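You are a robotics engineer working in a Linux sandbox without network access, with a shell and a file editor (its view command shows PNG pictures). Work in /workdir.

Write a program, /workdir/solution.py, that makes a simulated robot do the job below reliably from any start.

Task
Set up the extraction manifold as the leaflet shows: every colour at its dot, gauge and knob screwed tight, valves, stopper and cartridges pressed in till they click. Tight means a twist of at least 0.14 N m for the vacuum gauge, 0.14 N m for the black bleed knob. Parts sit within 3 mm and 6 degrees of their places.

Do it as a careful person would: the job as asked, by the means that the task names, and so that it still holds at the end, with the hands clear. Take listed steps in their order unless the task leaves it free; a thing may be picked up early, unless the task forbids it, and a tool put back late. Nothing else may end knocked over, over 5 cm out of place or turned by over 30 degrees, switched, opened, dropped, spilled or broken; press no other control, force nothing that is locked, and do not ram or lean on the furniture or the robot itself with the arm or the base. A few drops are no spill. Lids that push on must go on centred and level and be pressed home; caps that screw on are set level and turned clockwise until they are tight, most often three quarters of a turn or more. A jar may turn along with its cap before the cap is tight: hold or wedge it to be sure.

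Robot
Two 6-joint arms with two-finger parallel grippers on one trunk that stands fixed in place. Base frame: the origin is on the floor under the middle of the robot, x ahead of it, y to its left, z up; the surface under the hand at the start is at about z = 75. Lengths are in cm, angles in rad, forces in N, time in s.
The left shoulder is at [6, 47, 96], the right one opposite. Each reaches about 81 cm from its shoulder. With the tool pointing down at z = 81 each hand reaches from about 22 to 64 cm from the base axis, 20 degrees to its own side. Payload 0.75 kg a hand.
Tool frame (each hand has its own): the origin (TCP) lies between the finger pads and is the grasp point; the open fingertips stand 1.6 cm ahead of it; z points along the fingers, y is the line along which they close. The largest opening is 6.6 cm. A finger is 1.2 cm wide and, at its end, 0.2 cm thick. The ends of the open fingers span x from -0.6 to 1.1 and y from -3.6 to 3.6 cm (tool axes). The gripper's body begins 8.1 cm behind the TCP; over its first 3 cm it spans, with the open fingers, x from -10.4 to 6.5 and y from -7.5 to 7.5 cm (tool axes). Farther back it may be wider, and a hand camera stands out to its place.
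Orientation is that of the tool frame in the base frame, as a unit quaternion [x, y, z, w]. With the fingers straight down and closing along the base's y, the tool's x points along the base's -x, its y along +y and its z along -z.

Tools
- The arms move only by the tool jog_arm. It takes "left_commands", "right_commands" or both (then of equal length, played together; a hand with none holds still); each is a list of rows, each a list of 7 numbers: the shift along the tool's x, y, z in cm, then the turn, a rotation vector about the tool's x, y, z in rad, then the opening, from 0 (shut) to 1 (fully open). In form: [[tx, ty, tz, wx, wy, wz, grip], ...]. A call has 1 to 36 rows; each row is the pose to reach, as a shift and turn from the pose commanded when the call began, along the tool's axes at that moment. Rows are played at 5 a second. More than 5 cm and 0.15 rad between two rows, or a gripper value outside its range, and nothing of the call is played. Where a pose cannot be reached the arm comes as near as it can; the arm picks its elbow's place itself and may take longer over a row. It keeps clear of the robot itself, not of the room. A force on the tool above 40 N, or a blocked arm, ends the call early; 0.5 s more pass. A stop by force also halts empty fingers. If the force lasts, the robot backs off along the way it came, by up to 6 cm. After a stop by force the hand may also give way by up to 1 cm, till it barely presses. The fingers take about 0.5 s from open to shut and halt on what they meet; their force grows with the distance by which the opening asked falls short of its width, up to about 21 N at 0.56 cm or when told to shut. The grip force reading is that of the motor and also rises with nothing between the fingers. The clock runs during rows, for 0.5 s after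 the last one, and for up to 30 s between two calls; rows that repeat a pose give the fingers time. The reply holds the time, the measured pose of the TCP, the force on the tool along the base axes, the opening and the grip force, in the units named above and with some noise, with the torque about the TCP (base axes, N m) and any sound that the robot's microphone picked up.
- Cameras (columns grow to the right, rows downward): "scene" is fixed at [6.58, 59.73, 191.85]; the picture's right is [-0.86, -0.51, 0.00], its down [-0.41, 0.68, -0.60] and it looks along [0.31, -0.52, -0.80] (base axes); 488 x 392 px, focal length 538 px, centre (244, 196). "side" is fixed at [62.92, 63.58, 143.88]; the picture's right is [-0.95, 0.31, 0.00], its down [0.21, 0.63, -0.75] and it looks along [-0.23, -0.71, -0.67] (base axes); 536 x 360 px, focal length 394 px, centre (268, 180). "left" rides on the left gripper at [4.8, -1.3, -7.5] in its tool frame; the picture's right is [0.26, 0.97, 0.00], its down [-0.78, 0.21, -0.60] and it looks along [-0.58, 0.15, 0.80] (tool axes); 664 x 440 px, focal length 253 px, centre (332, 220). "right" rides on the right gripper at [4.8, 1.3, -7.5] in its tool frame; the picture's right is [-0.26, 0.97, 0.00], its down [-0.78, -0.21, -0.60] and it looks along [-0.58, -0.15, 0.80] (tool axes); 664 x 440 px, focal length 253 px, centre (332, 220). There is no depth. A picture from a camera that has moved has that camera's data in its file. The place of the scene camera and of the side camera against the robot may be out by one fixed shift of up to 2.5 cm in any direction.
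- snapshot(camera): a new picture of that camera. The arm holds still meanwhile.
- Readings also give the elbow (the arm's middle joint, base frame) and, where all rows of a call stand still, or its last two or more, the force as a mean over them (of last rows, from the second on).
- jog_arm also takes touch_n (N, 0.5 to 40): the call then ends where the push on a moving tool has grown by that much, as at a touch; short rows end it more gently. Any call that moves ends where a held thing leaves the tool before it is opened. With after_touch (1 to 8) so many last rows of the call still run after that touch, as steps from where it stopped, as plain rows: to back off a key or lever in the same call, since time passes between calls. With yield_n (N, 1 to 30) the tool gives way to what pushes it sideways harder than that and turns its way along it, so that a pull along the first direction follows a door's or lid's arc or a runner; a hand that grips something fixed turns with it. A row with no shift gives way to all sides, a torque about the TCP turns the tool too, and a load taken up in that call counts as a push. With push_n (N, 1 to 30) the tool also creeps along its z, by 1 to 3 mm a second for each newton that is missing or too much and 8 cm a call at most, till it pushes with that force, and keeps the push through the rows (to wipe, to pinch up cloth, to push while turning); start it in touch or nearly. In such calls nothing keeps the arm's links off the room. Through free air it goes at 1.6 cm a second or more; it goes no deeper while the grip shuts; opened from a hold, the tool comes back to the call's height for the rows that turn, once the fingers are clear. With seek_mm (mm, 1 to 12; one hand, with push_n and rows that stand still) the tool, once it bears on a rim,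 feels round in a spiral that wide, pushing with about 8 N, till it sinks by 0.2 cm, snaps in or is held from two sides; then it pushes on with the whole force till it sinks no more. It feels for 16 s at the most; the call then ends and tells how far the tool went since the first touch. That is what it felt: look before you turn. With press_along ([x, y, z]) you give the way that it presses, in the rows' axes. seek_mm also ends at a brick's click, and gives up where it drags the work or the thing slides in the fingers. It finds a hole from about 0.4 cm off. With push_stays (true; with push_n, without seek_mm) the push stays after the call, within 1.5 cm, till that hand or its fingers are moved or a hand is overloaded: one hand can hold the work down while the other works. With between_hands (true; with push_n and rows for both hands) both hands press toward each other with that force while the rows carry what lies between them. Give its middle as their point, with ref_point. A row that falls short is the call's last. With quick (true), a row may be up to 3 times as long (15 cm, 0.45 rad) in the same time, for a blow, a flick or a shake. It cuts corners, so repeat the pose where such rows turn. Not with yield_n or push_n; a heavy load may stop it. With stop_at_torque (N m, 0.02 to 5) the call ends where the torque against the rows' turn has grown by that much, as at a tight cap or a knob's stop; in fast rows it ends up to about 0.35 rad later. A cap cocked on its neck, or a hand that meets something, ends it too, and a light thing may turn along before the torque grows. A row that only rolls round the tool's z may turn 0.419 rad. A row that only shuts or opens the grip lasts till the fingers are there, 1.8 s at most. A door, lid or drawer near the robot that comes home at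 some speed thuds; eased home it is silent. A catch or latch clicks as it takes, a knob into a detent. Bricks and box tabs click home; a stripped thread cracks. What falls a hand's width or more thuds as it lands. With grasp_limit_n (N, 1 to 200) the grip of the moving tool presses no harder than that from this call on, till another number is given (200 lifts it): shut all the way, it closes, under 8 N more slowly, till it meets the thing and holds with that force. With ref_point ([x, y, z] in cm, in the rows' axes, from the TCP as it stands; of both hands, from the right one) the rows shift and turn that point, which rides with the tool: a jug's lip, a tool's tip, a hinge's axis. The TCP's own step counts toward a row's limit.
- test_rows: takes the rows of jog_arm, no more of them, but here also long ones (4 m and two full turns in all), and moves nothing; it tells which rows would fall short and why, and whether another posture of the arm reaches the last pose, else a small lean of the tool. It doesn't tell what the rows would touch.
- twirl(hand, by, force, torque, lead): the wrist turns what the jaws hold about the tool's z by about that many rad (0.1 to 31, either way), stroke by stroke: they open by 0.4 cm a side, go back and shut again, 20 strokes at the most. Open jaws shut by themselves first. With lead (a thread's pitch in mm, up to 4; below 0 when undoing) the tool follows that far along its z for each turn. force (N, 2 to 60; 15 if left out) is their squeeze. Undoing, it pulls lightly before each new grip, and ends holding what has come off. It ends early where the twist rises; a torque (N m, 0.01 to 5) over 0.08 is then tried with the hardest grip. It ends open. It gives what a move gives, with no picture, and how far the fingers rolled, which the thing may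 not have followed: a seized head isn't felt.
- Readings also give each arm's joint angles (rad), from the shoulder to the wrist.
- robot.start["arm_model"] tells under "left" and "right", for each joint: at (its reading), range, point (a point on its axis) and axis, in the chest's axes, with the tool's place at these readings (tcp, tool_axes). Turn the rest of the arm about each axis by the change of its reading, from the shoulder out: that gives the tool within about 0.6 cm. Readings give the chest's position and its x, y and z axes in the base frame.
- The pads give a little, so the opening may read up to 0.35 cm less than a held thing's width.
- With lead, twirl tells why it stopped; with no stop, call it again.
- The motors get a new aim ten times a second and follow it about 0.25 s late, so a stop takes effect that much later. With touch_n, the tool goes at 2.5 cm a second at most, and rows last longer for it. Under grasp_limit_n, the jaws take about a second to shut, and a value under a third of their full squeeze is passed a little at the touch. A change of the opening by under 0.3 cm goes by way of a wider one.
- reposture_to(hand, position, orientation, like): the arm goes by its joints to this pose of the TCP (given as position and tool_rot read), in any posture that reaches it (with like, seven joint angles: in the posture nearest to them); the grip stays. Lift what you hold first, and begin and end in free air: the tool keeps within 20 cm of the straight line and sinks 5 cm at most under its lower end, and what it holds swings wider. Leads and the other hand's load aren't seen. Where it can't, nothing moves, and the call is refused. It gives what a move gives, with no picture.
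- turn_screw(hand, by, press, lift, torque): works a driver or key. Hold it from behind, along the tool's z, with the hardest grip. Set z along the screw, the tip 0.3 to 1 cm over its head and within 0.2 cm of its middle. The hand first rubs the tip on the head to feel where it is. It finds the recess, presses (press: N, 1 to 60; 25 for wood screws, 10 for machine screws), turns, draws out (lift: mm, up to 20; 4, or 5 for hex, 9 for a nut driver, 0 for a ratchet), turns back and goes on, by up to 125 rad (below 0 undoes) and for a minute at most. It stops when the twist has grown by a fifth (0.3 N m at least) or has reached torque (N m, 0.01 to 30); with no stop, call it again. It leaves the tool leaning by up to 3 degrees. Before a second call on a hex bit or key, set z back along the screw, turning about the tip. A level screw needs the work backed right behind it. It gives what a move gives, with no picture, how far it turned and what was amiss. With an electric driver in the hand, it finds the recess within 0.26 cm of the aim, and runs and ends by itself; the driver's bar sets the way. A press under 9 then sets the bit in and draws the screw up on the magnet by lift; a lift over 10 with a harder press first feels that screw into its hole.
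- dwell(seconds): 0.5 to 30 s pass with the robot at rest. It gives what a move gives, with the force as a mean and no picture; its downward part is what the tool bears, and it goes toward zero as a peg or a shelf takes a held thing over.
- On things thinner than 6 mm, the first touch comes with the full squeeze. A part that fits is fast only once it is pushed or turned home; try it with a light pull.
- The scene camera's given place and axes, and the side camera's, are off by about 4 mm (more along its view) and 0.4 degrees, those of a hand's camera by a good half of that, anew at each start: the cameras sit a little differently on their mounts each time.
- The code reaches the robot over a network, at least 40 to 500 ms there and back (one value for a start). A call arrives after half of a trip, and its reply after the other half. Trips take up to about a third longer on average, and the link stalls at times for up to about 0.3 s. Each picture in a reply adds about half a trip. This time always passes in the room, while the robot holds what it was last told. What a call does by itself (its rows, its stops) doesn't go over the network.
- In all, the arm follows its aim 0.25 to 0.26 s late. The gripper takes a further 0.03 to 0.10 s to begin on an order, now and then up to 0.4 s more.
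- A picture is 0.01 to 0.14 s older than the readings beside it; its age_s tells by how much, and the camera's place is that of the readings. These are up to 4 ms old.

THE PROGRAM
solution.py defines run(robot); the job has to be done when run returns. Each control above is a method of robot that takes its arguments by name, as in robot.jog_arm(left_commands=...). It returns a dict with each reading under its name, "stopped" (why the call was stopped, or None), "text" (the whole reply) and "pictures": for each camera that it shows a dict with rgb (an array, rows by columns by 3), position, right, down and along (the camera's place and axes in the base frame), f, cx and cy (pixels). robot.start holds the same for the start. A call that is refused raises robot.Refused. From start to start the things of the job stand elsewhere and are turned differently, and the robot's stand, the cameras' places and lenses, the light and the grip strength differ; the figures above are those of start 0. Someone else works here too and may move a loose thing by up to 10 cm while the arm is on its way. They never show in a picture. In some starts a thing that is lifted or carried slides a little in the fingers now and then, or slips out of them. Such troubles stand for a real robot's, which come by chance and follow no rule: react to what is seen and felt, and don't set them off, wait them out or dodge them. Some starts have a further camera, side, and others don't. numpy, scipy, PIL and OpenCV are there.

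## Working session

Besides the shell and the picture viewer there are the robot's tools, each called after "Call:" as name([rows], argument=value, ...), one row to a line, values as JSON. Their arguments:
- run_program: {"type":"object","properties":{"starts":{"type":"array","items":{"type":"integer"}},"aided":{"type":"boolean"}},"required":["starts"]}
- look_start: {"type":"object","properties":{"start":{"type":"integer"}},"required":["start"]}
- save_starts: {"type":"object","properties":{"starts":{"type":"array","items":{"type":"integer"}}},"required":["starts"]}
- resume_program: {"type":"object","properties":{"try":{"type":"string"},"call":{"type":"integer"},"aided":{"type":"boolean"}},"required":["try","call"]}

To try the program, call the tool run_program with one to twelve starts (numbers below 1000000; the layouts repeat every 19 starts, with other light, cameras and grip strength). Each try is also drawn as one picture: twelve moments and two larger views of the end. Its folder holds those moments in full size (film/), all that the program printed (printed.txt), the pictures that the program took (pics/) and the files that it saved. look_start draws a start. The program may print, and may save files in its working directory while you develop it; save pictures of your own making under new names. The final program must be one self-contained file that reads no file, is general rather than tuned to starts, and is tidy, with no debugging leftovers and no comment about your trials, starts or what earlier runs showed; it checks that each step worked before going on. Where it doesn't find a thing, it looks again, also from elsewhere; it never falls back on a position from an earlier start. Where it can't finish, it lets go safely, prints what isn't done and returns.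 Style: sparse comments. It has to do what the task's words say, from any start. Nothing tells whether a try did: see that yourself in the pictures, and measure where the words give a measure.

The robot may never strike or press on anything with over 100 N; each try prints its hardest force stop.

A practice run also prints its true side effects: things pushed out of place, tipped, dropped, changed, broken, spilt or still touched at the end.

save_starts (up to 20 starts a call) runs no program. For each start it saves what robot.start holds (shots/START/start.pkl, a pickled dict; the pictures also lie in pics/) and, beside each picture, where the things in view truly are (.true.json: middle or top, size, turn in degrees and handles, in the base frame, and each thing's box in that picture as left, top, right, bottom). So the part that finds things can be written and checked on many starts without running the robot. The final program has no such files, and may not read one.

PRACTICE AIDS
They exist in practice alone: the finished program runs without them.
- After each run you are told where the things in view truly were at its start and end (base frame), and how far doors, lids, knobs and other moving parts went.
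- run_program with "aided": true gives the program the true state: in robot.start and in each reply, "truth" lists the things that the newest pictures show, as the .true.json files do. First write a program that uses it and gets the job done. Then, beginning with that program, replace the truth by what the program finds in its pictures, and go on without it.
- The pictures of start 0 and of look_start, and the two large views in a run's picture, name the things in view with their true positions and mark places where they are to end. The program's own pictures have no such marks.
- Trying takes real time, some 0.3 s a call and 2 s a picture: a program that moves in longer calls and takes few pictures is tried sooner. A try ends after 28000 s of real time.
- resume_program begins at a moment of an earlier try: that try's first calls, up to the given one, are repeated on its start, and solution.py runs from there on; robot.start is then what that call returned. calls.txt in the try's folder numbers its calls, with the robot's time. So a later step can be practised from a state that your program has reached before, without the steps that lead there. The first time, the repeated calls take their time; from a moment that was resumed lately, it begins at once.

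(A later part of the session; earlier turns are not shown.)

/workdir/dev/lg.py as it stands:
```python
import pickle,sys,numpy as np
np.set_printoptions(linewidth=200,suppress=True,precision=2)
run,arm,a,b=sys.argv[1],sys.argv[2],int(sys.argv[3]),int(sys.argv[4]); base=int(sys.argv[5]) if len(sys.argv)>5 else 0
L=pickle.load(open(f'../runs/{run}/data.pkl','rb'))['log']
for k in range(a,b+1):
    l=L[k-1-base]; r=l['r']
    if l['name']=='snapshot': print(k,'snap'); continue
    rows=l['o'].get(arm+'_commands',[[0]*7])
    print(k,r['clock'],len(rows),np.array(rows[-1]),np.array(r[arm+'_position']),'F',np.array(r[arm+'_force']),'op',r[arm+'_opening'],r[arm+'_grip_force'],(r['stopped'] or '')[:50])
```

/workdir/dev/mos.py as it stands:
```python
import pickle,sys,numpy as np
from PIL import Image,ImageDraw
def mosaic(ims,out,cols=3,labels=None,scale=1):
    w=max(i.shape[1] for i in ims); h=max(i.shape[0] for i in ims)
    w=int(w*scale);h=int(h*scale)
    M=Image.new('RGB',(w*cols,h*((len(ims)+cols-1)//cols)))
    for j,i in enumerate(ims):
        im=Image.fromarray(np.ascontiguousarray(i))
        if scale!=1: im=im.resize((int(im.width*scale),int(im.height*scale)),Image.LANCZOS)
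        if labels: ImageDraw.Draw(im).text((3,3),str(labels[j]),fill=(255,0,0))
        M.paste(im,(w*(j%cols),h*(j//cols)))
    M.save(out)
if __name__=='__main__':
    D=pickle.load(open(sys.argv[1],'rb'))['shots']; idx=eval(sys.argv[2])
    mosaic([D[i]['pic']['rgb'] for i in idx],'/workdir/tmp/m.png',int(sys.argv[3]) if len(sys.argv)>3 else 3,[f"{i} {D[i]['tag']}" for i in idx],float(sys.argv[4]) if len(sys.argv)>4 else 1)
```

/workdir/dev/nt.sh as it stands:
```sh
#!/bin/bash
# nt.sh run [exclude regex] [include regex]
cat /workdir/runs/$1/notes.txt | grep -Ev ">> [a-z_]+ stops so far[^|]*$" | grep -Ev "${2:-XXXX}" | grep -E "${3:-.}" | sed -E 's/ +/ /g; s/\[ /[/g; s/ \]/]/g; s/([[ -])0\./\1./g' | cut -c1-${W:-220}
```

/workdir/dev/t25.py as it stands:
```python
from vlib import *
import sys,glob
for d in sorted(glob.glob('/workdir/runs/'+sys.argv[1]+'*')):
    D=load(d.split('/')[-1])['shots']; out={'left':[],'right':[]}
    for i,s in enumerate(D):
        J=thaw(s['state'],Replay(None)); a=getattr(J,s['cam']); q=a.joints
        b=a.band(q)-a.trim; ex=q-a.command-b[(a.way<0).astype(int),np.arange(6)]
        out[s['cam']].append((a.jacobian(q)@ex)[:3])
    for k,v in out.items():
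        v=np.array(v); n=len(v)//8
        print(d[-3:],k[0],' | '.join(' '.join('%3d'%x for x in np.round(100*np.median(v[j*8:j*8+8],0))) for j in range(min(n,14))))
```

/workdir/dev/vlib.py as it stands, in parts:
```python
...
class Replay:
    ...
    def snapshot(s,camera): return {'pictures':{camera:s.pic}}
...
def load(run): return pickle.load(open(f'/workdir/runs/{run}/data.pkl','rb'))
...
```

Call:
run_program(starts=[125,128,129,130,131,132,133,134,135,136], aided=false)

```text
start 125: the program ran to its end; ended at 1289 s after 709 calls; force stops 0; side effects: none; picture: runs/029_start125/film.png
truly, at the start (base frame, cm): glass vacuum chamber middle [34.2, -9.6, 80.5], turned -82.0 degrees; white tube rack middle [56.0, -14.6, 79.3], turned -71.0 degrees; manifold lid middle [64.8, 12.9, 76.7], turned -89.0 degrees; red banded collection tube middle [60.8, 28.5, 79.8], turned -90.0 degrees; yellow banded collection tube middle [49.4, 28.5, 79.8], turned -90.0 degrees; green banded collection tube middle [64.6, 28.5, 79.8], turned -90.0 degrees; blue banded collection tube middle [53.2, 28.5, 79.8], turned -90.0 degrees; purple banded collection tube middle [57.0, 28.5, 79.8], turned -90.0 degrees; red flow valve middle [51.8, -33.0, 77.4], turned -90.0 degrees; red banded sorbent cartridge middle [65.1, -40.5, 78.8], turned -90.0 degrees; yellow flow valve middle [63.2, -33.0, 77.4], turned -90.0 degrees; yellow banded sorbent cartridge middle [57.5, -40.5, 78.8], turned -90.0 degrees; green flow valve middle [48.0, -33.0, 77.4], turned -90.0 degrees; green banded sorbent cartridge middle [53.7, -40.5, 78.8], turned -90.0 degrees; blue flow valve middle [67.0, -33.0, 77.4], turned -90.0 degrees; blue banded sorbent cartridge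 middle [61.3, -40.5, 78.8], turned -90.0 degrees
truly, at the end (base frame, cm): glass vacuum chamber middle [26.7, -2.4, 80.5], turned -82.0 degrees; white tube rack middle [26.7, -2.0, 80.3], turned -82.0 degrees; manifold lid middle [26.6, -2.1, 87.0], turned -82.0 degrees; red banded collection tube middle [25.7, 6.0, 80.8], turned -147.0 degrees; yellow banded collection tube middle [26.0, 2.6, 80.8], turned -138.0 degrees; green banded collection tube middle [26.3, -0.3, 80.8], turned -139.0 degrees; blue banded collection tube middle [26.9, -3.6, 80.8], turned -137.0 degrees; purple banded collection tube middle [27.4, -6.7, 80.8], turned -138.0 degrees; red flow valve middle [25.5, 5.9, 89.6], turned -37.0 degrees; red banded sorbent cartridge middle [25.4, 5.9, 93.8], turned -29.0 degrees; yellow flow valve middle [25.9, 2.7, 89.6], turned -35.0 degrees; yellow banded sorbent cartridge middle [25.9, 2.7, 93.8], turned -26.0 degrees; green flow valve middle [26.3, -0.5, 89.6], turned -42.0 degrees; green banded sorbent cartridge middle [26.3, -0.4, 93.8], turned -27.0 degrees; blue flow valve middle [26.8, -3.6, 89.6], turned -39.0 degrees; blue banded sorbent cartridge middle [26.8, -3.6, 93.8], turned -29.0 degrees

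start 128: the program ran to its end; ended at 1359 s after 734 calls; force stops 0; side effects: none; picture: runs/029_start128/film.png
truly, at the start (base frame, cm): glass vacuum chamber middle [44.2, -5.1, 80.5], turned 97.0 degrees; white tube rack middle [61.8, -16.8, 79.3], turned 104.0 degrees; manifold lid middle [63.3, 9.7, 76.7], turned -89.0 degrees; red banded collection tube middle [60.8, 28.5, 79.8], turned -90.0 degrees; yellow banded collection tube middle [49.4, 28.5, 79.8], turned -90.0 degrees; green banded collection tube middle [64.6, 28.5, 79.8], turned -90.0 degrees; blue banded collection tube middle [53.2, 28.5, 79.8], turned -90.0 degrees; purple banded collection tube middle [57.0, 28.5, 79.8], turned -90.0 degrees; red flow valve middle [51.8, -33.0, 77.4], turned -90.0 degrees; red banded sorbent cartridge middle [65.1, -40.5, 78.8], turned -90.0 degrees; yellow flow valve middle [63.2, -33.0, 77.4], turned -90.0 degrees; yellow banded sorbent cartridge middle [57.5, -40.5, 78.8], turned -90.0 degrees; green flow valve middle [48.0, -33.0, 77.4], turned -90.0 degrees; green banded sorbent cartridge middle [53.7, -40.5, 78.8], turned -90.0 degrees; blue flow valve middle [67.0, -33.0, 77.4], turned -90.0 degrees; blue banded sorbent cartridge middle [61.3, -40.5, 78.8], turned -90.0 degrees
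truly, at the end (base frame, cm): glass vacuum chamber middle [25.3, -1.6, 80.5], turned 95.0 degrees; white tube rack middle [25.5, -1.9, 80.3], turned 95.0 degrees; manifold lid middle [25.3, -2.0, 87.0], turned 95.0 degrees; red banded collection tube middle [26.3, -10.0, 80.8], turned -147.0 degrees; yellow banded collection tube middle [25.9, -6.7, 80.8], turned -138.0 degrees; green banded collection tube middle [25.6, -3.5, 80.8], turned -140.0 degrees; blue banded collection tube middle [25.2, -0.3, 80.8], turned -137.0 degrees; purple banded collection tube middle [25.1, 2.7, 80.8], turned -137.0 degrees; red banded sorbent cartridge middle [26.0, -10.0, 93.8], turned -35.0 degrees; yellow banded sorbent cartridge middle [25.7, -6.8, 93.8], turned -39.0 degrees; green banded sorbent cartridge middle [25.4, -3.6, 93.8], turned -30.0 degrees; blue flow valve middle [25.1, -0.4, 89.6], turned -34.0 degrees; blue banded sorbent cartridge middle [25.1, -0.4, 93.8], turned -29.0 degrees; purple flow valve middle [24.9, 2.7, 89.6], turned -35.0 degrees; purple banded sorbent cartridge middle [24.9, 2.7, 93.8], turned -30.0 degrees; black port stopper middle [24.6, 5.9, 89.3], turned -31.0 degrees

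start 129: the program ran to its end; ended at 1142 s after 782 calls; force stops 0; side effects: none; picture: runs/029_start129/film.png
truly, at the start (base frame, cm): glass vacuum chamber middle [40.8, -8.2, 80.5], turned -86.0 degrees; white tube rack middle [56.8, -23.9, 79.3], turned -90.0 degrees; manifold lid middle [64.8, 5.6, 76.7], turned -90.0 degrees; red banded collection tube middle [60.8, 23.5, 79.8], turned -90.0 degrees; yellow banded collection tube middle [49.4, 23.5, 79.8], turned -90.0 degrees; green banded collection tube middle [64.6, 23.5, 79.8], turned -90.0 degrees; blue banded collection tube middle [53.2, 23.5, 79.8], turned -90.0 degrees; purple banded collection tube middle [57.0, 23.5, 79.8], turned -90.0 degrees; red flow valve middle [51.8, -38.0, 77.4], turned -90.0 degrees; red banded sorbent cartridge middle [65.1, -45.5, 78.8], turned -90.0 degrees; yellow flow valve middle [63.2, -38.0, 77.4], turned -90.0 degrees; yellow banded sorbent cartridge middle [57.5, -45.5, 78.8], turned -90.0 degrees; green flow valve middle [48.0, -38.0, 77.4], turned -90.0 degrees; green banded sorbent cartridge middle [53.7, -45.5, 78.8], turned -90.0 degrees; blue flow valve middle [67.0, -38.0, 77.4], turned -90.0 degrees; blue banded sorbent cartridge middle [61.3, -45.5, 78.8], turned -90.0 degrees
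truly, at the end (base frame, cm): glass vacuum chamber middle [25.8, -2.4, 80.5], turned -88.0 degrees; white tube rack middle [25.7, -2.2, 80.3], turned -87.0 degrees; manifold lid middle [25.7, -2.0, 87.0], turned -87.0 degrees; red banded collection tube middle [25.4, 5.7, 80.8], turned -150.0 degrees; yellow banded collection tube middle [25.4, 2.6, 80.8], turned -128.0 degrees; green banded collection tube middle [25.6, -0.7, 80.8], turned -136.0 degrees; blue banded collection tube middle [25.7, -3.7, 80.8], turned -132.0 degrees; purple banded collection tube middle [26.0, -6.9, 80.8], turned -136.0 degrees; red flow valve middle [25.4, 6.0, 89.6], turned -31.0 degrees; red banded sorbent cartridge middle [25.5, 5.9, 93.8], turned -22.0 degrees; yellow flow valve middle [25.5, 2.8, 89.6], turned -32.0 degrees; yellow banded sorbent cartridge middle [25.5, 2.8, 93.9], turned -26.0 degrees; green flow valve middle [25.7, -0.4, 89.6], turned -36.0 degrees; green banded sorbent cartridge middle [25.7, -0.5, 93.8], turned -31.0 degrees; blue flow valve middle [25.8, -3.6, 89.6], turned -35.0 degrees; blue banded sorbent cartridge middle [25.8, -3.6, 93.8], turned -27.0 degrees
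setting the lid on: the lid slipped out of the fingers
setting the lid on: the lid slipped out of the fingers
setting the lid on: the lid slipped out of the fingers
setting the lid on: the lid has moved

start 130: the program ran to its end; ended at 1196 s after 725 calls; force stops 0; side effects: none; picture: runs/029_start130/film.png
truly, at the start (base frame, cm): glass vacuum chamber middle [47.0, -6.7, 80.5], turned -92.0 degrees; white tube rack middle [65.8, -18.1, 79.3], turned -76.0 degrees; manifold lid middle [64.0, 8.0, 76.7], turned -96.0 degrees; red banded collection tube middle [60.8, 28.5, 79.8], turned -90.0 degrees; yellow banded collection tube middle [49.4, 28.5, 79.8], turned -90.0 degrees; green banded collection tube middle [64.6, 28.5, 79.8], turned -90.0 degrees; blue banded collection tube middle [53.2, 28.5, 79.8], turned -90.0 degrees; purple banded collection tube middle [57.0, 28.5, 79.8], turned -90.0 degrees; red flow valve middle [51.8, -33.0, 77.4], turned -90.0 degrees; red banded sorbent cartridge middle [65.1, -40.5, 78.8], turned -90.0 degrees; yellow flow valve middle [63.2, -33.0, 77.4], turned -90.0 degrees; yellow banded sorbent cartridge middle [57.5, -40.5, 78.8], turned -90.0 degrees; green flow valve middle [48.0, -33.0, 77.4], turned -90.0 degrees; green banded sorbent cartridge middle [53.7, -40.5, 78.8], turned -90.0 degrees; blue flow valve middle [67.0, -33.0, 77.4], turned -90.0 degrees; blue banded sorbent cartridge middle [61.3, -40.5, 78.8], turned -90.0 degrees
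truly, at the end (base frame, cm): glass vacuum chamber middle [26.6, -2.0, 80.5], turned -92.0 degrees; white tube rack middle [26.7, -1.7, 80.3], turned -92.0 degrees; manifold lid middle [26.5, -1.5, 87.0], turned -92.0 degrees; red banded collection tube middle [27.1, 6.3, 80.8], turned -157.0 degrees; yellow banded collection tube middle [26.8, 3.1, 80.8], turned -138.0 degrees; green banded collection tube middle [26.9, -0.1, 80.8], turned -138.0 degrees; blue banded collection tube middle [26.6, -3.2, 80.8], turned -149.0 degrees; purple banded collection tube middle [26.4, -6.4, 80.8], turned -139.0 degrees; red flow valve middle [26.8, 6.4, 89.6], turned -35.0 degrees; red banded sorbent cartridge middle [26.9, 6.5, 93.9], turned -28.0 degrees; yellow flow valve middle [26.7, 3.3, 89.7], turned -37.0 degrees; yellow banded sorbent cartridge middle [26.7, 3.3, 93.9], turned -30.0 degrees; green flow valve middle [26.6, 0.1, 89.6], turned -41.0 degrees; green banded sorbent cartridge middle [26.6, 0.1, 93.9], turned -32.0 degrees; blue flow valve middle [26.4, -3.1, 89.6], turned -37.0 degrees; blue banded sorbent cartridge middle [26.4, -3.1, 93.8], turned -32.0 degrees

start 131: the program ran to its end; ended at 1089 s after 716 calls; force stops 0; side effects: none; picture: runs/029_start131/film.png
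truly, at the start (base frame, cm): glass vacuum chamber middle [42.0, -13.0, 80.5], turned -99.0 degrees; white tube rack middle [58.4, -26.7, 79.3], turned 74.0 degrees; manifold lid middle [62.8, 2.5, 76.7], turned -94.0 degrees; red banded collection tube middle [60.8, 18.5, 79.8], turned -90.0 degrees; yellow banded collection tube middle [49.4, 18.5, 79.8], turned -90.0 degrees; green banded collection tube middle [64.6, 18.5, 79.8], turned -90.0 degrees; blue banded collection tube middle [53.2, 18.5, 79.8], turned -90.0 degrees; purple banded collection tube middle [57.0, 18.5, 79.8], turned -90.0 degrees; red flow valve middle [51.8, -43.0, 77.4], turned -90.0 degrees; red banded sorbent cartridge middle [65.1, -50.5, 78.8], turned -90.0 degrees; yellow flow valve middle [63.2, -43.0, 77.4], turned -90.0 degrees; yellow banded sorbent cartridge middle [57.5, -50.5, 78.8], turned -90.0 degrees; green flow valve middle [48.0, -43.0, 77.4], turned -90.0 degrees; green banded sorbent cartridge middle [53.7, -50.5, 78.8], turned -90.0 degrees; blue flow valve middle [67.0, -43.0, 77.4], turned -90.0 degrees; blue banded sorbent cartridge middle [61.3, -50.5, 78.8], turned -90.0 degrees
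truly, at the end (base frame, cm): glass vacuum chamber middle [26.2, -1.8, 80.5], turned -93.0 degrees; white tube rack middle [26.3, -1.3, 80.3], turned -93.0 degrees; manifold lid middle [26.2, -1.5, 87.0], turned -93.0 degrees; red banded collection tube middle [26.8, 6.8, 80.8], turned -148.0 degrees; yellow banded collection tube middle [26.7, 3.5, 80.8], turned -133.0 degrees; green banded collection tube middle [26.3, 0.3, 80.8], turned -141.0 degrees; blue banded collection tube middle [26.2, -2.9, 80.8], turned -132.0 degrees; purple banded collection tube middle [26.0, -6.0, 80.8], turned -130.0 degrees; red flow valve middle [26.7, 6.5, 89.6], turned -31.0 degrees; red banded sorbent cartridge middle [26.7, 6.5, 93.8], turned -18.0 degrees; yellow flow valve middle [26.5, 3.3, 89.6], turned -27.0 degrees; yellow banded sorbent cartridge middle [26.5, 3.3, 93.8], turned -19.0 degrees; green flow valve middle [26.3, 0.2, 89.7], turned -30.0 degrees; green banded sorbent cartridge middle [26.4, 0.2, 93.9], turned -19.0 degrees; blue flow valve middle [26.1, -3.1, 89.6], turned -30.0 degrees; blue banded sorbent cartridge middle [26.2, -3.0, 93.8], turned -21.0 degrees

start 132: the program ran to its end; ended at 1144 s after 814 calls; force stops 0; side effects: none; picture: runs/029_start132/film.png
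truly, at the start (base frame, cm): glass vacuum chamber middle [41.0, -8.3, 80.5], turned 83.0 degrees; white tube rack middle [61.4, -14.0, 79.3], turned 89.0 degrees; manifold lid middle [64.0, 13.5, 76.7], turned -89.0 degrees; red banded collection tube middle [60.8, 28.5, 79.8], turned -90.0 degrees; yellow banded collection tube middle [49.4, 28.5, 79.8], turned -90.0 degrees; green banded collection tube middle [64.6, 28.5, 79.8], turned -90.0 degrees; blue banded collection tube middle [53.2, 28.5, 79.8], turned -90.0 degrees; purple banded collection tube middle [57.0, 28.5, 79.8], turned -90.0 degrees; red flow valve middle [51.8, -33.0, 77.4], turned -90.0 degrees; red banded sorbent cartridge middle [65.1, -40.5, 78.8], turned -90.0 degrees; yellow flow valve middle [63.2, -33.0, 77.4], turned -90.0 degrees; yellow banded sorbent cartridge middle [57.5, -40.5, 78.8], turned -90.0 degrees; green flow valve middle [48.0, -33.0, 77.4], turned -90.0 degrees; green banded sorbent cartridge middle [53.7, -40.5, 78.8], turned -90.0 degrees; blue flow valve middle [67.0, -33.0, 77.4], turned -90.0 degrees; blue banded sorbent cartridge middle [61.3, -40.5, 78.8], turned -90.0 degrees
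truly, at the end (base frame, cm): glass vacuum chamber middle [25.6, -2.0, 80.5], turned 83.0 degrees; white tube rack middle [25.6, -2.4, 80.3], turned 83.0 degrees; manifold lid middle [25.5, -2.8, 87.4], turned 83.0 degrees; red banded collection tube middle [24.5, -10.5, 80.8], turned -161.0 degrees; yellow banded collection tube middle [24.9, -7.2, 80.8], turned -139.0 degrees; green banded collection tube middle [25.4, -4.0, 80.8], turned -143.0 degrees; blue banded collection tube middle [25.8, -0.8, 80.8], turned -149.0 degrees; purple banded collection tube middle [26.1, 2.2, 80.8], turned -142.0 degrees; red flow valve middle [24.6, -10.6, 90.3], turned -41.0 degrees; red banded sorbent cartridge middle [24.5, -10.5, 94.5], turned -33.0 degrees; yellow flow valve middle [25.0, -7.5, 90.1], turned -39.0 degrees; yellow banded sorbent cartridge middle [25.0, -7.4, 94.3], turned -33.0 degrees; green flow valve middle [25.3, -4.3, 90.1], turned -43.0 degrees; green banded sorbent cartridge middle [25.4, -4.2, 94.3], turned -33.0 degrees; blue flow valve middle [25.7, -1.2, 89.9], turned -36.0 degrees; blue banded sorbent cartridge middle [25.7, -1.0, 94.1], turned -31.0 degrees
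setting the rack in: the rack slipped out of the fingers
setting the rack in: the rack slipped out of the fingers
pressing the red cartridge in: the red cartridge leans

start 133: the program ran to its end; ended at 1032 s after 746 calls; force stops 0; side effects: none; picture: runs/029_start133/film.png
truly, at the start (base frame, cm): glass vacuum chamber middle [37.6, -6.0, 80.5], turned 60.0 degrees; white tube rack middle [64.5, -13.2, 79.3], turned 87.0 degrees; manifold lid middle [65.0, 11.6, 76.7], turned -91.0 degrees; red banded collection tube middle [60.8, 28.5, 79.8], turned -90.0 degrees; yellow banded collection tube middle [49.4, 28.5, 79.8], turned -90.0 degrees; green banded collection tube middle [64.6, 28.5, 79.8], turned -90.0 degrees; blue banded collection tube middle [53.2, 28.5, 79.8], turned -90.0 degrees; purple banded collection tube middle [57.0, 28.5, 79.8], turned -90.0 degrees; red flow valve middle [51.8, -33.0, 77.4], turned -90.0 degrees; red banded sorbent cartridge middle [65.1, -40.5, 78.8], turned -90.0 degrees; yellow flow valve middle [63.2, -33.0, 77.4], turned -90.0 degrees; yellow banded sorbent cartridge middle [57.5, -40.5, 78.8], turned -90.0 degrees; green flow valve middle [48.0, -33.0, 77.4], turned -90.0 degrees; green banded sorbent cartridge middle [53.7, -40.5, 78.8], turned -90.0 degrees; blue flow valve middle [67.0, -33.0, 77.4], turned -90.0 degrees; blue banded sorbent cartridge middle [61.3, -40.5, 78.8], turned -90.0 degrees
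truly, at the end (base frame, cm): glass vacuum chamber middle [26.5, -1.3, 80.5], turned 90.0 degrees; white tube rack middle [26.6, -1.6, 80.3], turned 89.0 degrees; manifold lid middle [26.4, -1.8, 87.0], turned 90.0 degrees; red banded collection tube middle [26.6, -9.5, 80.8], turned -153.0 degrees; yellow banded collection tube middle [26.6, -6.3, 80.8], turned -136.0 degrees; green banded collection tube middle [26.6, -3.2, 80.8], turned -140.0 degrees; blue banded collection tube middle [26.6, 0.1, 80.8], turned -141.0 degrees; purple banded collection tube middle [26.6, 3.2, 80.8], turned -140.0 degrees; red flow valve middle [26.4, -9.7, 89.6], turned -45.0 degrees; red banded sorbent cartridge middle [26.5, -9.7, 93.8], turned -35.0 degrees; yellow banded sorbent cartridge middle [26.4, -6.6, 93.9], turned -34.0 degrees; green flow valve middle [26.4, -3.4, 89.6], turned -43.0 degrees; green banded sorbent cartridge middle [26.4, -3.4, 93.8], turned -33.0 degrees; blue banded sorbent cartridge middle [26.4, -0.1, 93.9], turned -31.0 degrees; purple flow valve middle [26.5, 3.0, 89.6], turned -36.0 degrees; purple banded sorbent cartridge middle [26.5, 3.0, 93.8], turned -31.0 degrees

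start 134: the program ran to its end; ended at 1026 s after 754 calls; force stops 0; side effects: none; picture: runs/029_start134/film.png
truly, at the start (base frame, cm): glass vacuum chamber middle [40.4, -10.5, 80.5], turned 118.0 degrees; white tube rack middle [63.6, -17.9, 79.3], turned -75.0 degrees; manifold lid middle [64.2, 8.8, 76.7], turned -92.0 degrees; red banded collection tube middle [60.8, 28.5, 79.8], turned -90.0 degrees; yellow banded collection tube middle [49.4, 28.5, 79.8], turned -90.0 degrees; green banded collection tube middle [64.6, 28.5, 79.8], turned -90.0 degrees; blue banded collection tube middle [53.2, 28.5, 79.8], turned -90.0 degrees; purple banded collection tube middle [57.0, 28.5, 79.8], turned -90.0 degrees; red flow valve middle [51.8, -33.0, 77.4], turned -90.0 degrees; red banded sorbent cartridge middle [65.1, -40.5, 78.8], turned -90.0 degrees; yellow flow valve middle [63.2, -33.0, 77.4], turned -90.0 degrees; yellow banded sorbent cartridge middle [57.5, -40.5, 78.8], turned -90.0 degrees; green flow valve middle [48.0, -33.0, 77.4], turned -90.0 degrees; green banded sorbent cartridge middle [53.7, -40.5, 78.8], turned -90.0 degrees; blue flow valve middle [67.0, -33.0, 77.4], turned -90.0 degrees; blue banded sorbent cartridge middle [61.3, -40.5, 78.8], turned -90.0 degrees
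truly, at the end (base frame, cm): glass vacuum chamber middle [27.1, -1.5, 80.5], turned 84.0 degrees; white tube rack middle [27.2, -1.9, 80.3], turned 84.0 degrees; manifold lid middle [27.1, -1.9, 87.0], turned 84.0 degrees; red banded collection tube middle [26.2, -9.9, 80.8], turned -160.0 degrees; yellow banded collection tube middle [26.7, -6.6, 80.8], turned -137.0 degrees; green banded collection tube middle [27.1, -3.4, 80.8], turned -141.0 degrees; blue banded collection tube middle [27.2, -0.4, 80.8], turned -146.0 degrees; purple banded collection tube middle [27.8, 2.9, 80.8], turned -140.0 degrees; red flow valve middle [26.2, -9.8, 89.6], turned -45.0 degrees; red banded sorbent cartridge middle [26.2, -9.9, 93.8], turned -37.0 degrees; yellow flow valve middle [26.5, -6.6, 89.6], turned -40.0 degrees; yellow banded sorbent cartridge middle [26.6, -6.6, 93.8], turned -32.0 degrees; green flow valve middle [26.9, -3.5, 89.6], turned -43.0 degrees; green banded sorbent cartridge middle [26.9, -3.5, 93.8], turned -33.0 degrees; blue flow valve middle [27.3, -0.3, 89.6], turned -37.0 degrees; blue banded sorbent cartridge middle [27.2, -0.3, 93.8], turned -32.0 degrees

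start 135: the program ran to its end; ended at 1050 s after 766 calls; force stops 0; side effects: none; picture: runs/029_start135/film.png
truly, at the start (base frame, cm): glass vacuum chamber middle [41.8, -18.2, 80.5], turned -111.0 degrees; white tube rack middle [66.6, -23.7, 79.3], turned -91.0 degrees; manifold lid middle [63.0, 1.3, 76.7], turned -94.0 degrees; red banded collection tube middle [60.8, 18.5, 79.8], turned -90.0 degrees; yellow banded collection tube middle [49.4, 18.5, 79.8], turned -90.0 degrees; green banded collection tube middle [64.6, 18.5, 79.8], turned -90.0 degrees; blue banded collection tube middle [53.2, 18.5, 79.8], turned -90.0 degrees; purple banded collection tube middle [57.0, 18.5, 79.8], turned -90.0 degrees; red flow valve middle [51.8, -43.0, 77.4], turned -90.0 degrees; red banded sorbent cartridge middle [65.1, -50.5, 78.8], turned -90.0 degrees; yellow flow valve middle [63.2, -43.0, 77.4], turned -90.0 degrees; yellow banded sorbent cartridge middle [57.5, -50.5, 78.8], turned -90.0 degrees; green flow valve middle [48.0, -43.0, 77.4], turned -90.0 degrees; green banded sorbent cartridge middle [53.7, -50.5, 78.8], turned -90.0 degrees; blue flow valve middle [67.0, -43.0, 77.4], turned -90.0 degrees; blue banded sorbent cartridge middle [61.3, -50.5, 78.8], turned -90.0 degrees
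truly, at the end (base frame, cm): glass vacuum chamber middle [27.0, -2.1, 80.5], turned -97.0 degrees; white tube rack middle [27.2, -1.6, 80.3], turned -97.0 degrees; manifold lid middle [27.1, -1.7, 87.0], turned -98.0 degrees; red banded collection tube middle [28.2, 6.3, 80.8], turned -153.0 degrees; yellow banded collection tube middle [27.9, 3.2, 80.8], turned -132.0 degrees; green banded collection tube middle [27.5, -0.1, 80.8], turned -141.0 degrees; blue banded collection tube middle [27.0, -3.3, 80.8], turned -138.0 degrees; purple banded collection tube middle [26.5, -6.5, 80.8], turned -130.0 degrees; red flow valve middle [28.1, 6.3, 89.6], turned -30.0 degrees; red banded sorbent cartridge middle [28.1, 6.3, 93.8], turned -19.0 degrees; yellow flow valve middle [27.7, 3.1, 89.6], turned -29.0 degrees; yellow banded sorbent cartridge middle [27.7, 3.1, 93.8], turned -20.0 degrees; green flow valve middle [27.3, -0.1, 89.6], turned -35.0 degrees; green banded sorbent cartridge middle [27.3, -0.1, 93.8], turned -16.0 degrees; blue flow valve middle [26.8, -3.2, 89.6], turned -32.0 degrees; blue banded sorbent cartridge middle [26.8, -3.2, 93.8], turned -21.0 degrees
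setting the lid on: the lid slipped out of the fingers

start 136: the program ran to its end; ended at 1096 s after 724 calls; force stops 1, the hardest at 40 N; side effects: none; picture: runs/029_start136/film.png
truly, at the start (base frame, cm): glass vacuum chamber middle [33.2, -2.9, 80.5], turned -50.0 degrees; white tube rack middle [60.3, -18.1, 79.3], turned -95.0 degrees; manifold lid middle [64.4, 9.4, 76.7], turned -90.0 degrees; red banded collection tube middle [60.8, 28.5, 79.8], turned -90.0 degrees; yellow banded collection tube middle [49.4, 28.5, 79.8], turned -90.0 degrees; green banded collection tube middle [64.6, 28.5, 79.8], turned -90.0 degrees; blue banded collection tube middle [53.2, 28.5, 79.8], turned -90.0 degrees; purple banded collection tube middle [57.0, 28.5, 79.8], turned -90.0 degrees; red flow valve middle [51.8, -33.0, 77.4], turned -90.0 degrees; red banded sorbent cartridge middle [65.1, -40.5, 78.8], turned -90.0 degrees; yellow flow valve middle [63.2, -33.0, 77.4], turned -90.0 degrees; yellow banded sorbent cartridge middle [57.5, -40.5, 78.8], turned -90.0 degrees; green flow valve middle [48.0, -33.0, 77.4], turned -90.0 degrees; green banded sorbent cartridge middle [53.7, -40.5, 78.8], turned -90.0 degrees; blue flow valve middle [67.0, -33.0, 77.4], turned -90.0 degrees; blue banded sorbent cartridge middle [61.3, -40.5, 78.8], turned -90.0 degrees
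truly, at the end (base frame, cm): glass vacuum chamber middle [26.8, -2.5, 80.5], turned -92.0 degrees; white tube rack middle [26.9, -2.2, 80.3], turned -92.0 degrees; manifold lid middle [26.7, -2.1, 87.0], turned -92.0 degrees; red banded collection tube middle [27.1, 5.6, 80.8], turned -152.0 degrees; yellow banded collection tube middle [27.0, 2.5, 80.8], turned -138.0 degrees; green banded collection tube middle [27.0, -0.6, 80.8], turned -138.0 degrees; blue banded collection tube middle [27.0, -3.7, 80.8], turned -142.0 degrees; purple banded collection tube middle [26.8, -6.9, 80.8], turned -139.0 degrees; red flow valve middle [27.0, 5.9, 89.6], turned -39.0 degrees; red banded sorbent cartridge middle [27.0, 5.9, 93.8], turned -31.0 degrees; yellow flow valve middle [26.9, 2.7, 89.6], turned -37.0 degrees; yellow banded sorbent cartridge middle [26.9, 2.7, 93.8], turned -30.0 degrees; green flow valve middle [26.8, -0.5, 89.7], turned -36.0 degrees; green banded sorbent cartridge middle [26.8, -0.5, 93.9], turned -33.0 degrees; blue flow valve middle [26.7, -3.7, 89.6], turned -36.0 degrees; blue banded sorbent cartridge middle [26.6, -3.7, 93.8], turned -39.0 degrees
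```

```bash
cd /workdir/dev; ./nt.sh 029_start129 "look " | awk '/## 10/{f=1} /## 11/{f=0} f' | cut -c1-200; echo; ./nt.sh 029_start135 "look " | awk '/## 10/{f=1} /## 11/{f=0} f' | grep -B6 -A2 slipped; echo;  ./nt.sh 029_start132 "look " | awk '/## 4/{f=1} /## 5/{f=0} f' | grep -B5 -A1 slipped;  ./nt.sh 029_start136 "look " | grep -B4 -A4 "force"
```

```text
382/95 ## 10 setting the lid on
388/97 drag lid left [-8.12 -.21 4.53] 1.05 .55 free [63.2 4.31 -1.58] [44.39 -14.47 -1.69] 20.28 1
394/99 at [-.16 -.06 -.1]
395/99 close 1.22 1.17 20.4
397/99 dragged [.18 .04 -.05] 1.15
400/99 resync [-.01 -.02 .08 -. . .]
402/100 lift lid right 3.14 [14.76 . .] [17.56 7.76 1.65]
411/103 at [.07 -.03 .09]
412/103 close 2.9 2.77 19.9
414/104 in hand 0 .72 87 [.03 .12 .28 -. -. -.]
414/104 == checkpoint 414 lid held t=678.6
416/104 resync [.02 .02 .05 . -. .]
417/104 >> jog_arm heard: thud | stopped in row 10 (right hand): the held thing left the tool; the commanded pose is now the measured one
417/104 == checkpoint 417 dropped lid t=683.4
417/104 TROUBLE setting the lid on the lid slipped out of the fingers 
421/104 resync [.02 .02 -.01 . -. -.]
425/106 lift lid right 3.14 [2.8 . .] [5.34 7.8 1.61]
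433/109 at [-.11 .15 .01]
434/109 close 2.9 2.77 20.1
436/110 in hand 0 .7 82 [.06 .13 .26 -. . -.]
436/110 == checkpoint 436 lid held t=704.7
437/110 >> jog_arm stopped in row 1 (right hand): the held thing left the tool; the commanded pose is now the measured one
437/110 == checkpoint 437 dropped lid t=706.0
437/110 TROUBLE setting the lid on the lid slipped out of the fingers 
442/110 resync [.05 -.04 .04 -. -. .]
446/112 lift lid right 3.14 [2.79 . .] [5.32 7.8 1.61]
454/115 at [-.07 .03 -.14]
455/115 close 2.9 2.77 20.2
457/116 in hand 0 .72 96 [.03 .12 -.02 -.01 -. -.]
457/116 == checkpoint 457 lid held t=727.4
459/116 resync [.04 .04 .1 . -. .]
460/116 >> jog_arm stopped in row 6 (right hand): the held thing left the tool; the commanded pose is now the measured one
460/116 == checkpoint 460 dropped lid t=731.6
460/116 TROUBLE setting the lid on the lid slipped out of the fingers 
464/116 resync [.01 -.04 -.12 . -. .]
468/118 lift lid right 3.14 [2.94 . .] [5.56 7.88 1.53]
475/121 TROUBLE setting the lid on the lid has moved 
479/123 lift lid right 3.14 [7.75 . .] [10.45 8.47 2.79]
487/126 at [-.11 .05 -.21]
488/126 close 2.9 2.77 20.0
490/127 in hand 0 .73 94 [-.03 .17 -.02 -.01 -. .]
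490/127 == checkpoint 490 lid held t=766.3
492/127 resync [-.05 .1 .07 . . -.]
496/129 in hand 0 .71 91 [.02 -. -.02 -. -. -.]
498/130 in hand 0 .74 94 [. -.03 .1 . . -.]
499/130 miss [.02 -.03 .44] [. . .]
500/130 entered [.03 .1 -.67]
501/130 down [.03 .11 -.68] 2.77
506/131 seat lid .93 110 [.01 .03 .24] [.2 .1 .24 .14]
507/132 == checkpoint 507 setting the lid on t=784.6

440/106 at [-.03 -.27 -.23]
441/106 close 2.9 2.77 21.8
443/107 in hand 1 .17 19 [.51 -.04 1.03 .03 .12 .02]
443/107 == checkpoint 443 lid held t=662.9
444/107 >> jog_arm stopped in row 1 (right hand): the held thing left the tool; the commanded pose is now the measured one
444/107 == checkpoint 444 dropped lid t=664.1
444/107 TROUBLE setting the lid on the lid slipped out of the fingers 
449/107 resync [.02 .05 . . -. -.]
453/109 lift lid right 3.14 [27.11 26.8 .] [30.63 35.73 1.36]

268/61 in hand 0 .69 166 [.01 .07 .06 .01 -.01 -.]
268/61 == checkpoint 268 rack held t=448.7
270/61 resync [.05 .05 .14 . -. .]
271/61 >> jog_arm stopped in row 9 (right hand): the held thing left the tool; the commanded pose is now the measured one
271/61 == checkpoint 271 dropped rack t=453.0
271/61 TROUBLE setting the rack in the rack slipped out of the fingers 
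275/61 resync [-. . . . -. -.01]
--
288/66 close 3.9 3.94 33.7
290/67 in hand 1 .07 17 [.75 .14 .63 . .16 -.02]
290/67 == checkpoint 290 rack held t=473.9
291/67 >> jog_arm stopped in row 1 (right hand): the held thing left the tool; the commanded pose is now the measured one
291/67 == checkpoint 291 dropped rack t=475.1
291/67 TROUBLE setting the rack in the rack slipped out of the fingers 
295/67 resync [-.05 -.06 .02 -. . .]
498/126 pick green valve .0 .0 .33 1.16
501/127 locate green valve .75 16 [9.5 . .8] [-. .]
503/128 locate green valve .95 39 [9.51 -. .81] [. -.]
504/128 at [-.17 .01 .18]
505/128 >> jog_arm stopped in row 2 (right hand): the force on the tool passed its limit at 40 N (the readings are from after the stop); the commanded pose is now the measured one
505/128 close 1.62 1.44 32.6
507/129 in hand 0 .76 25 [.09 -.06 .02 -. -.01 .]
509/129 resync [.03 -. .02 . -. .]
511/130 in hand 1 .76 25 [-.04 -.05 .3 -.01 -. .]
```

```bash
cd /workdir/dev; ./nt.sh 029_start132 "locate" | awk '/## 10/{f=1} f' | grep -E "##|seat|TROUBLE|click|straight|inspect|lid-|resync" | cut -c1-150; python t25.py 029_start12
```

```text
450/113 ## 10 setting the lid on
469/117 resync [.11 -.16 .45 -. -. -.]
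489/123 resync [-. .01 .05 . -. .]
504/127 seat lid .91 117 [.09 .07 .16] [.15 .14 .16 .16]
505/128 ## 11 pressing the stopper in
516/131 resync [.04 -.05 .04 . -. .]
522/133 clicked [.02 .01 -.71]
527/134 inspect [.03 -. -.03]
527/134 ## 12 pressing the purple valve in
538/137 resync [.07 .02 .1 . -. .]
546/139 clicked [.04 .09 -.65]
551/140 inspect [.03 . -.02]
551/140 ## 13 pressing the blue valve in
562/143 resync [.04 .01 .16 . -. .]
571/145 clicked [. -.03 -.79]
576/146 inspect [-.01 .01 -.04]
576/146 ## 14 pressing the green valve in
587/149 resync [.02 -.01 .19 . -. .]
595/151 clicked [.05 -.02 -.74]
600/152 inspect [.02 -.01 -.05]
600/152 ## 15 pressing the yellow valve in
611/155 resync [.17 .04 .3 . -. .]
619/157 clicked [-.04 -.03 -.75]
624/158 inspect [. . -.04]
624/158 ## 16 pressing the red valve in
635/161 resync [-.01 .02 .08 . -. -.]
643/163 clicked [.04 -.02 -.69]
648/164 inspect [.02 -.02 -.07]
648/164 ## 17 pressing the purple cartridge in
659/167 resync [. .01 .05 . . .]
666/169 clicked [-.07 .11 -.55]
668/169 straightened [-.09 -.04 -.46]
672/170 inspect [.06 . -.04]
672/170 ## 18 pressing the blue cartridge in
683/173 resync [.05 .02 .3 . -.01 .]
690/175 clicked [-.01 .01 -.68]
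695/176 inspect [.05 -.01 .02]
695/176 ## 19 pressing the green cartridge in
706/179 resync [.06 .01 .11 -. . -.]
713/181 clicked [. .05 -.64]
718/182 inspect [.09 .01 .02]
718/182 ## 20 pressing the yellow cartridge in
729/185 resync [.03 -.02 .23 . -. -.]
737/187 clicked [.02 -.05 -.78]
742/188 inspect [-.04 -.03 -.04]
742/188 ## 21 pressing the red cartridge in
756/192 resync [.13 .03 .38 . -. -.]
763/194 clicked [.02 . -.76]
768/195 look right ['lid-']
770/196 look right ['lid-', 'rac-', 'cha-']
772/197 look right ['lid-', 'rac-', 'cha-']
774/198 look right ['lid-', 'rac-', 'cha-']
776/199 look right ['lid-', 'rac-', 'cha+'] [25.38 -1.99 1.47]
778/200 look right ['lid-']
778/200 inspect [-.68 -.12 -.16]
778/200 TROUBLE pressing the red cartridge in the red cartridge leans 
781/201 look right ['lid-']
783/202 look right ['lid-', 'rac-', 'cha-']
785/203 look right ['lid-', 'rac-', 'cha-']
787/204 look right ['lid-', 'rac-', 'cha-']
789/205 look right ['lid-', 'rac-', 'cha+'] [25.36 -1.98 1.46]
791/206 look right ['lid-']
793/207 look right ['lid-']
797/208 straightened [.04 -.13 -.53]
798/208 straightened [.04 .05 -.55]
802/209 look right ['lid-']
802/209 inspect [.02 .13 .29]
802/209 ## 22 checking the manifold
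804/209 resync [.01 .01 .04 . . .]
806/210 seat lid .59 66 [.23 .19 .31] [.26 .31 .2 .26]
807/211 look right ['lid-']
808/212 look right ['lid-']
808/212 inspect [.2 -.08 .21]
809/213 look right ['lid-']
809/213 inspect [.11 .05 .25]
810/214 look right ['lid-']
810/214 inspect [.08 -.03 .37]
811/215 inspect [.14 .01 .35]
812/216 inspect [-.04 .16 .32]
125 l  -1  -4   0 |   4   0  -6 | -16  19 -37 |  -9   1 -28 |  -7  15 -19 |  -4   0   7 |  -2  -1 -22 |  -2  -6  10 |  -7   0  -5
125 r   2   0   1 |   0   0 -13 | -10  -6 -15 |   6   3  -6 |   0   8  -3 |  -4   1  -5 |   8 -13   4 |   3  -5   0 |  -2   4  -2 |  -1 -11   5 |   0  -9  -9 |   4  -1  -1 |   8  -4   5
128 l  -8  -7  -1 |   0   8  -9 |   2  -8   0 | -22  21 -109 | -12   0 -18 | -12  -2  -9 |   3 -10   8 |  -3   3   2 |  -3   9   3
128 r  -4  -8  -8 |   8  -5 -10 |   1  -8 -27 |  -1 -15  -7 | -11 -10 -21 |  -4  -1  16 |  -3  -3   1 |  -3  -5   5 |   2  -7  16 |   3  -3   5 |  -8  -7  -1 |  -1  -8  30 |   6  -5   5 |  -6   2  -1
129 l -10   5 -11 |   3   3  -7 | -19   1  -9 |  -9   5 -27 | -10   2 -53 |  -8   9   8 | -14   1 -22 |  -4  -6 -10 |  -6  -3 -14
129 r   1  -4   0 |   2  -2  -2 |  -3   2 -26 |   1  -6  -9 |   0  -9  -8 | -10  -8  -9 |  -1 -10 -28 |  -1  -6  -5 |  -2   1   1 |   2  -4  -4 | -11  -2  -4 |   3   2   3 |   2 -10  -3 |  -2   0   2
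```

```bash
cd /workdir/dev; python lg.py 029_start132 right 760 768; python lg.py 029_start132 right 734 742; python mos.py ../runs/029_start132/data.pkl "[193,194,198,209]" 2 1.1
```

```text
760 snap
761 1074.2 2 [ 0.16 -0.05  1.24 -0.    0.    0.    0.  ] [ 25.28 -10.7   97.72] F [-0.1  0.7  4. ] op 1.52 33.3 
762 1075.5 3 [ 0.08  0.01  0.81 -0.    0.    0.    0.  ] [ 25.39 -10.65  97.23] F [-0.3  1.4  8.2] op 1.52 33.4 
763 1076.7 3 [ 0.32  0.07  0.7  -0.    0.02  0.    0.  ] [ 25.35 -10.7   96.69] F [ 1.   1.4 10.4] op 1.52 32.9 
764 1077.5 1 [-0.34 -0.03 -0.91  0.   -0.03  0.    0.  ] [ 25.35 -10.71  96.66] F [-3.9 -5.  -0.7] op 1.52 32.5 
765 1078.3 1 [0. 0. 0. 0. 0. 0. 0.] [ 25.35 -10.7   96.66] F [-2.9 -6.4 -2.3] op 1.52 33.0 
766 1079.3 1 [0.   0.   0.   0.   0.   0.   0.41] [ 25.34 -10.69  96.63] F [-2.4 -5.1 -1.2] op 2.72 0.0 
767 1080.6 3 [-0.68 -0.2  -5.32  0.   -0.03  0.    0.41] [ 25.44 -10.68 100.5 ] F [ 0.4  0.9 -5.4] op 2.72 0.0 
768 snap
734 1040.3 2 [-0.02  0.09  1.04 -0.01  0.01  0.    0.  ] [25.66 -7.44 97.48] F [0.4 0.8 4.8] op 1.44 33.2 
735 1042.0 4 [ 0.01 -0.12  0.78  0.01 -0.   -0.    0.  ] [25.75 -7.55 96.84] F [-0.5  0.8  7.7] op 1.44 33.0 
736 1043.2 3 [ 0.12  0.1   0.75 -0.    0.01  0.    0.  ] [25.71 -7.61 96.42] F [ 0.4  2.5 10.1] op 1.44 33.1 
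737 1044.4 3 [ 0.06  0.05  0.38 -0.    0.01  0.    0.  ] [25.67 -7.63 96.24] F [-4.9 -7.3  8.9] op 1.44 33.4 
738 1045.2 1 [-0.12 -0.04 -1.13  0.   -0.03  0.    0.  ] [25.66 -7.65 96.24] F [-3.8 -6.4 -3.8] op 1.44 33.0 
739 1046.0 1 [-0.    0.02 -0.   -0.   -0.    0.    0.  ] [25.66 -7.66 96.24] F [-2.  -2.9  0. ] op 1.44 33.2 
740 1047.4 1 [0.   0.   0.   0.   0.   0.   0.41] [25.68 -7.66 96.24] F [-2.2 -2.1  1. ] op 2.64 0.1 
741 1048.6 3 [ 0.22 -0.17 -5.57  0.   -0.03  0.01  0.41] [ 25.74  -7.73 100.12] F [ 0.3  0.7 -4.7] op 2.64 0.1 
742 snap
```

View /workdir/tmp/m.png

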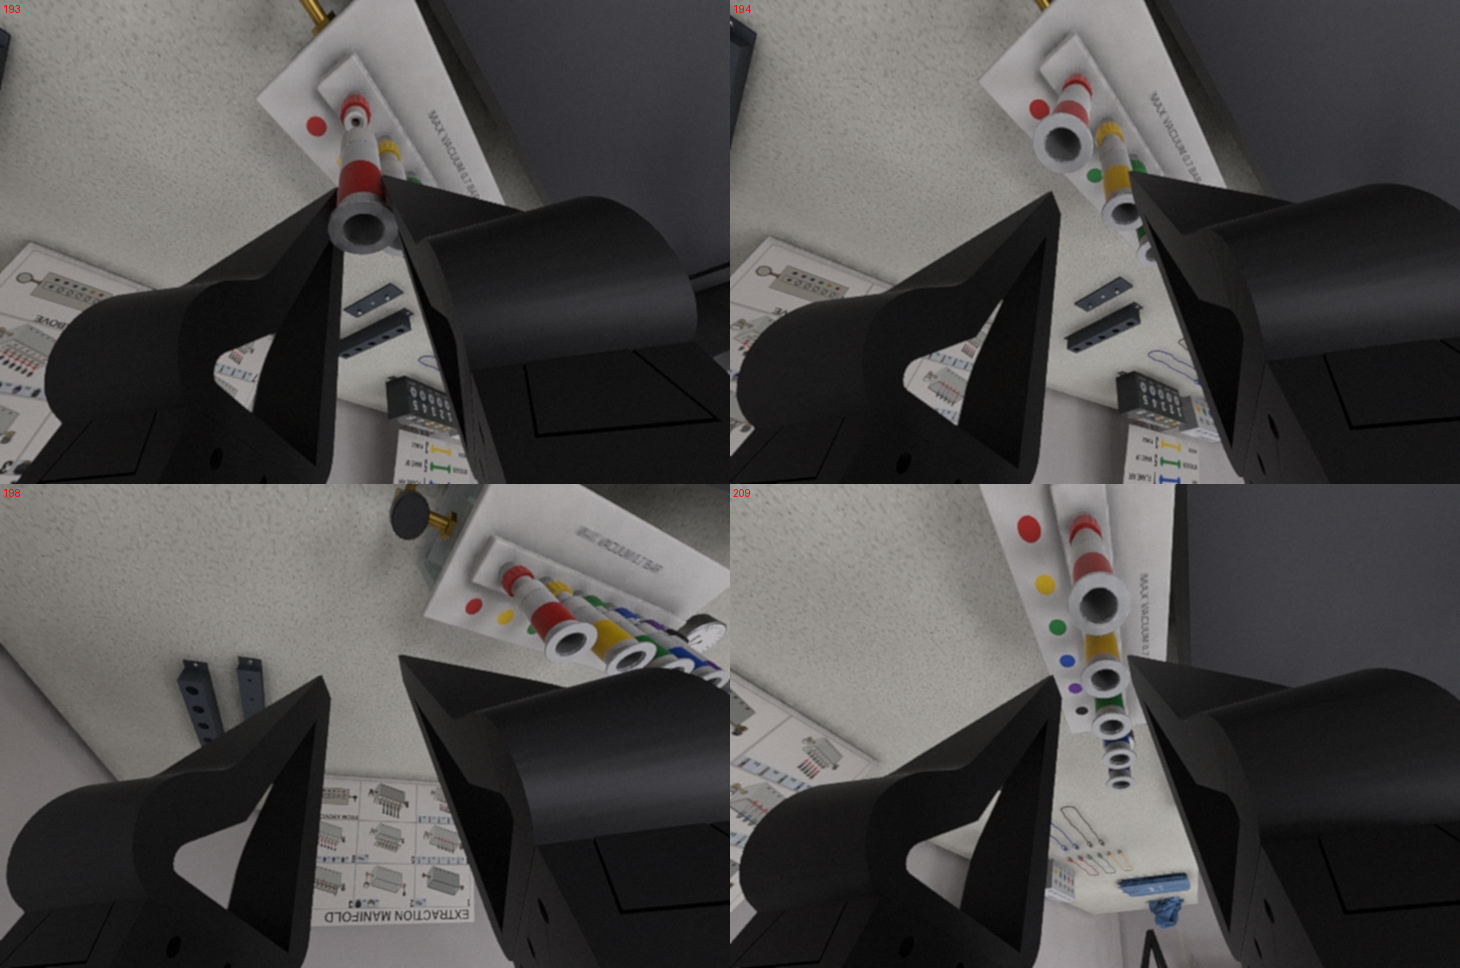

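```bash
cd /workdir/dev; grep -n "^ *76[3-8]" ../runs/029_start132/calls.txt | cut -c1-200; cat > e10.py <<'P'


def run(robot):
    import pickle
    pics=[]
    def snap():
        for c in ('right','left'):
            pics.append(robot.snapshot(camera=c)['pictures'][c]['rgb'])
    snap()
    for k in range(5):
        r=robot.jog_arm(right_commands=[[-0.68/5,-0.2/5,-5.32/5,0,-0.03/5,0,0.41]]); print(r['right_position']); snap()
    pickle.dump(pics,open('p.pkl','wb'))
P
cp e10.py ../solution.py
```

```text
763:763 1076.7 s jog_arm
764:764 1077.5 s jog_arm
765:765 1078.3 s jog_arm
766:766 1079.3 s jog_arm
767:767 1080.6 s jog_arm
768:768 1080.7 s snapshot
```

Call:
resume_program(try="029_start132", call=766)

```text
start 132: the program ran to its end; ended at 1086 s after 17 calls; force stops 0; side effects: none; picture: runs/030_start132/film.png
truly, at the start (base frame, cm): glass vacuum chamber middle [41.0, -8.3, 80.5], turned 83.0 degrees; white tube rack middle [61.4, -14.0, 79.3], turned 89.0 degrees; manifold lid middle [64.0, 13.5, 76.7], turned -89.0 degrees; red banded collection tube middle [60.8, 28.5, 79.8], turned -90.0 degrees; yellow banded collection tube middle [49.4, 28.5, 79.8], turned -90.0 degrees; green banded collection tube middle [64.6, 28.5, 79.8], turned -90.0 degrees; blue banded collection tube middle [53.2, 28.5, 79.8], turned -90.0 degrees; purple banded collection tube middle [57.0, 28.5, 79.8], turned -90.0 degrees; red flow valve middle [51.8, -33.0, 77.4], turned -90.0 degrees; red banded sorbent cartridge middle [65.1, -40.5, 78.8], turned -90.0 degrees; yellow flow valve middle [63.2, -33.0, 77.4], turned -90.0 degrees; yellow banded sorbent cartridge middle [57.5, -40.5, 78.8], turned -90.0 degrees; green flow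 valve middle [48.0, -33.0, 77.4], turned -90.0 degrees; green banded sorbent cartridge middle [53.7, -40.5, 78.8], turned -90.0 degrees; blue flow valve middle [67.0, -33.0, 77.4], turned -90.0 degrees; blue banded sorbent cartridge middle [61.3, -40.5, 78.8], turned -90.0 degrees
truly, at the end (base frame, cm): glass vacuum chamber middle [25.6, -2.0, 80.5], turned 83.0 degrees; white tube rack middle [25.5, -2.4, 80.3], turned 83.0 degrees; manifold lid middle [25.4, -3.5, 87.4], turned 83.0 degrees; red banded collection tube middle [24.5, -10.5, 80.8], turned -161.0 degrees; yellow banded collection tube middle [24.9, -7.2, 80.8], turned -139.0 degrees; green banded collection tube middle [25.4, -4.0, 80.8], turned -143.0 degrees; blue banded collection tube middle [25.8, -0.8, 80.8], turned -149.0 degrees; purple banded collection tube middle [26.1, 2.2, 80.8], turned -142.0 degrees; red flow valve middle [24.4, -11.4, 90.3], turned -41.0 degrees; red banded sorbent cartridge middle [24.5, -11.7, 94.5], turned -32.0 degrees; yellow flow valve middle [24.8, -8.2, 90.2], turned -40.0 degrees; yellow banded sorbent cartridge middle [24.9, -8.1, 94.4], turned -33.0 degrees; green flow valve middle [25.2, -5.0, 90.1], turned -43.0 degrees; green banded sorbent cartridge middle [25.3, -4.9, 94.3], turned -34.0 degrees; blue flow valve middle [25.6, -1.8, 90.0], turned -37.0 degrees; blue banded sorbent cartridge middle [25.7, -1.7, 94.1], turned -31.0 degrees
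[25.25, -10.86, 96.87]
[25.36, -10.81, 97.61]
[25.45, -10.68, 98.19]
[25.44, -10.68, 99.2]
[25.46, -10.68, 100.38]
```

```bash
cd /workdir/dev; python - <<'P'
import pickle,numpy as np
from mos import mosaic
P=pickle.load(open('../runs/030_start132/p.pkl','rb'))
mosaic([(255*(p[0:330,200:480]/255.)**0.7).astype(np.uint8) for p in P[0::2]],'/workdir/tmp/m.png',3,scale=1.8)
P
```

```text
(no output)
```

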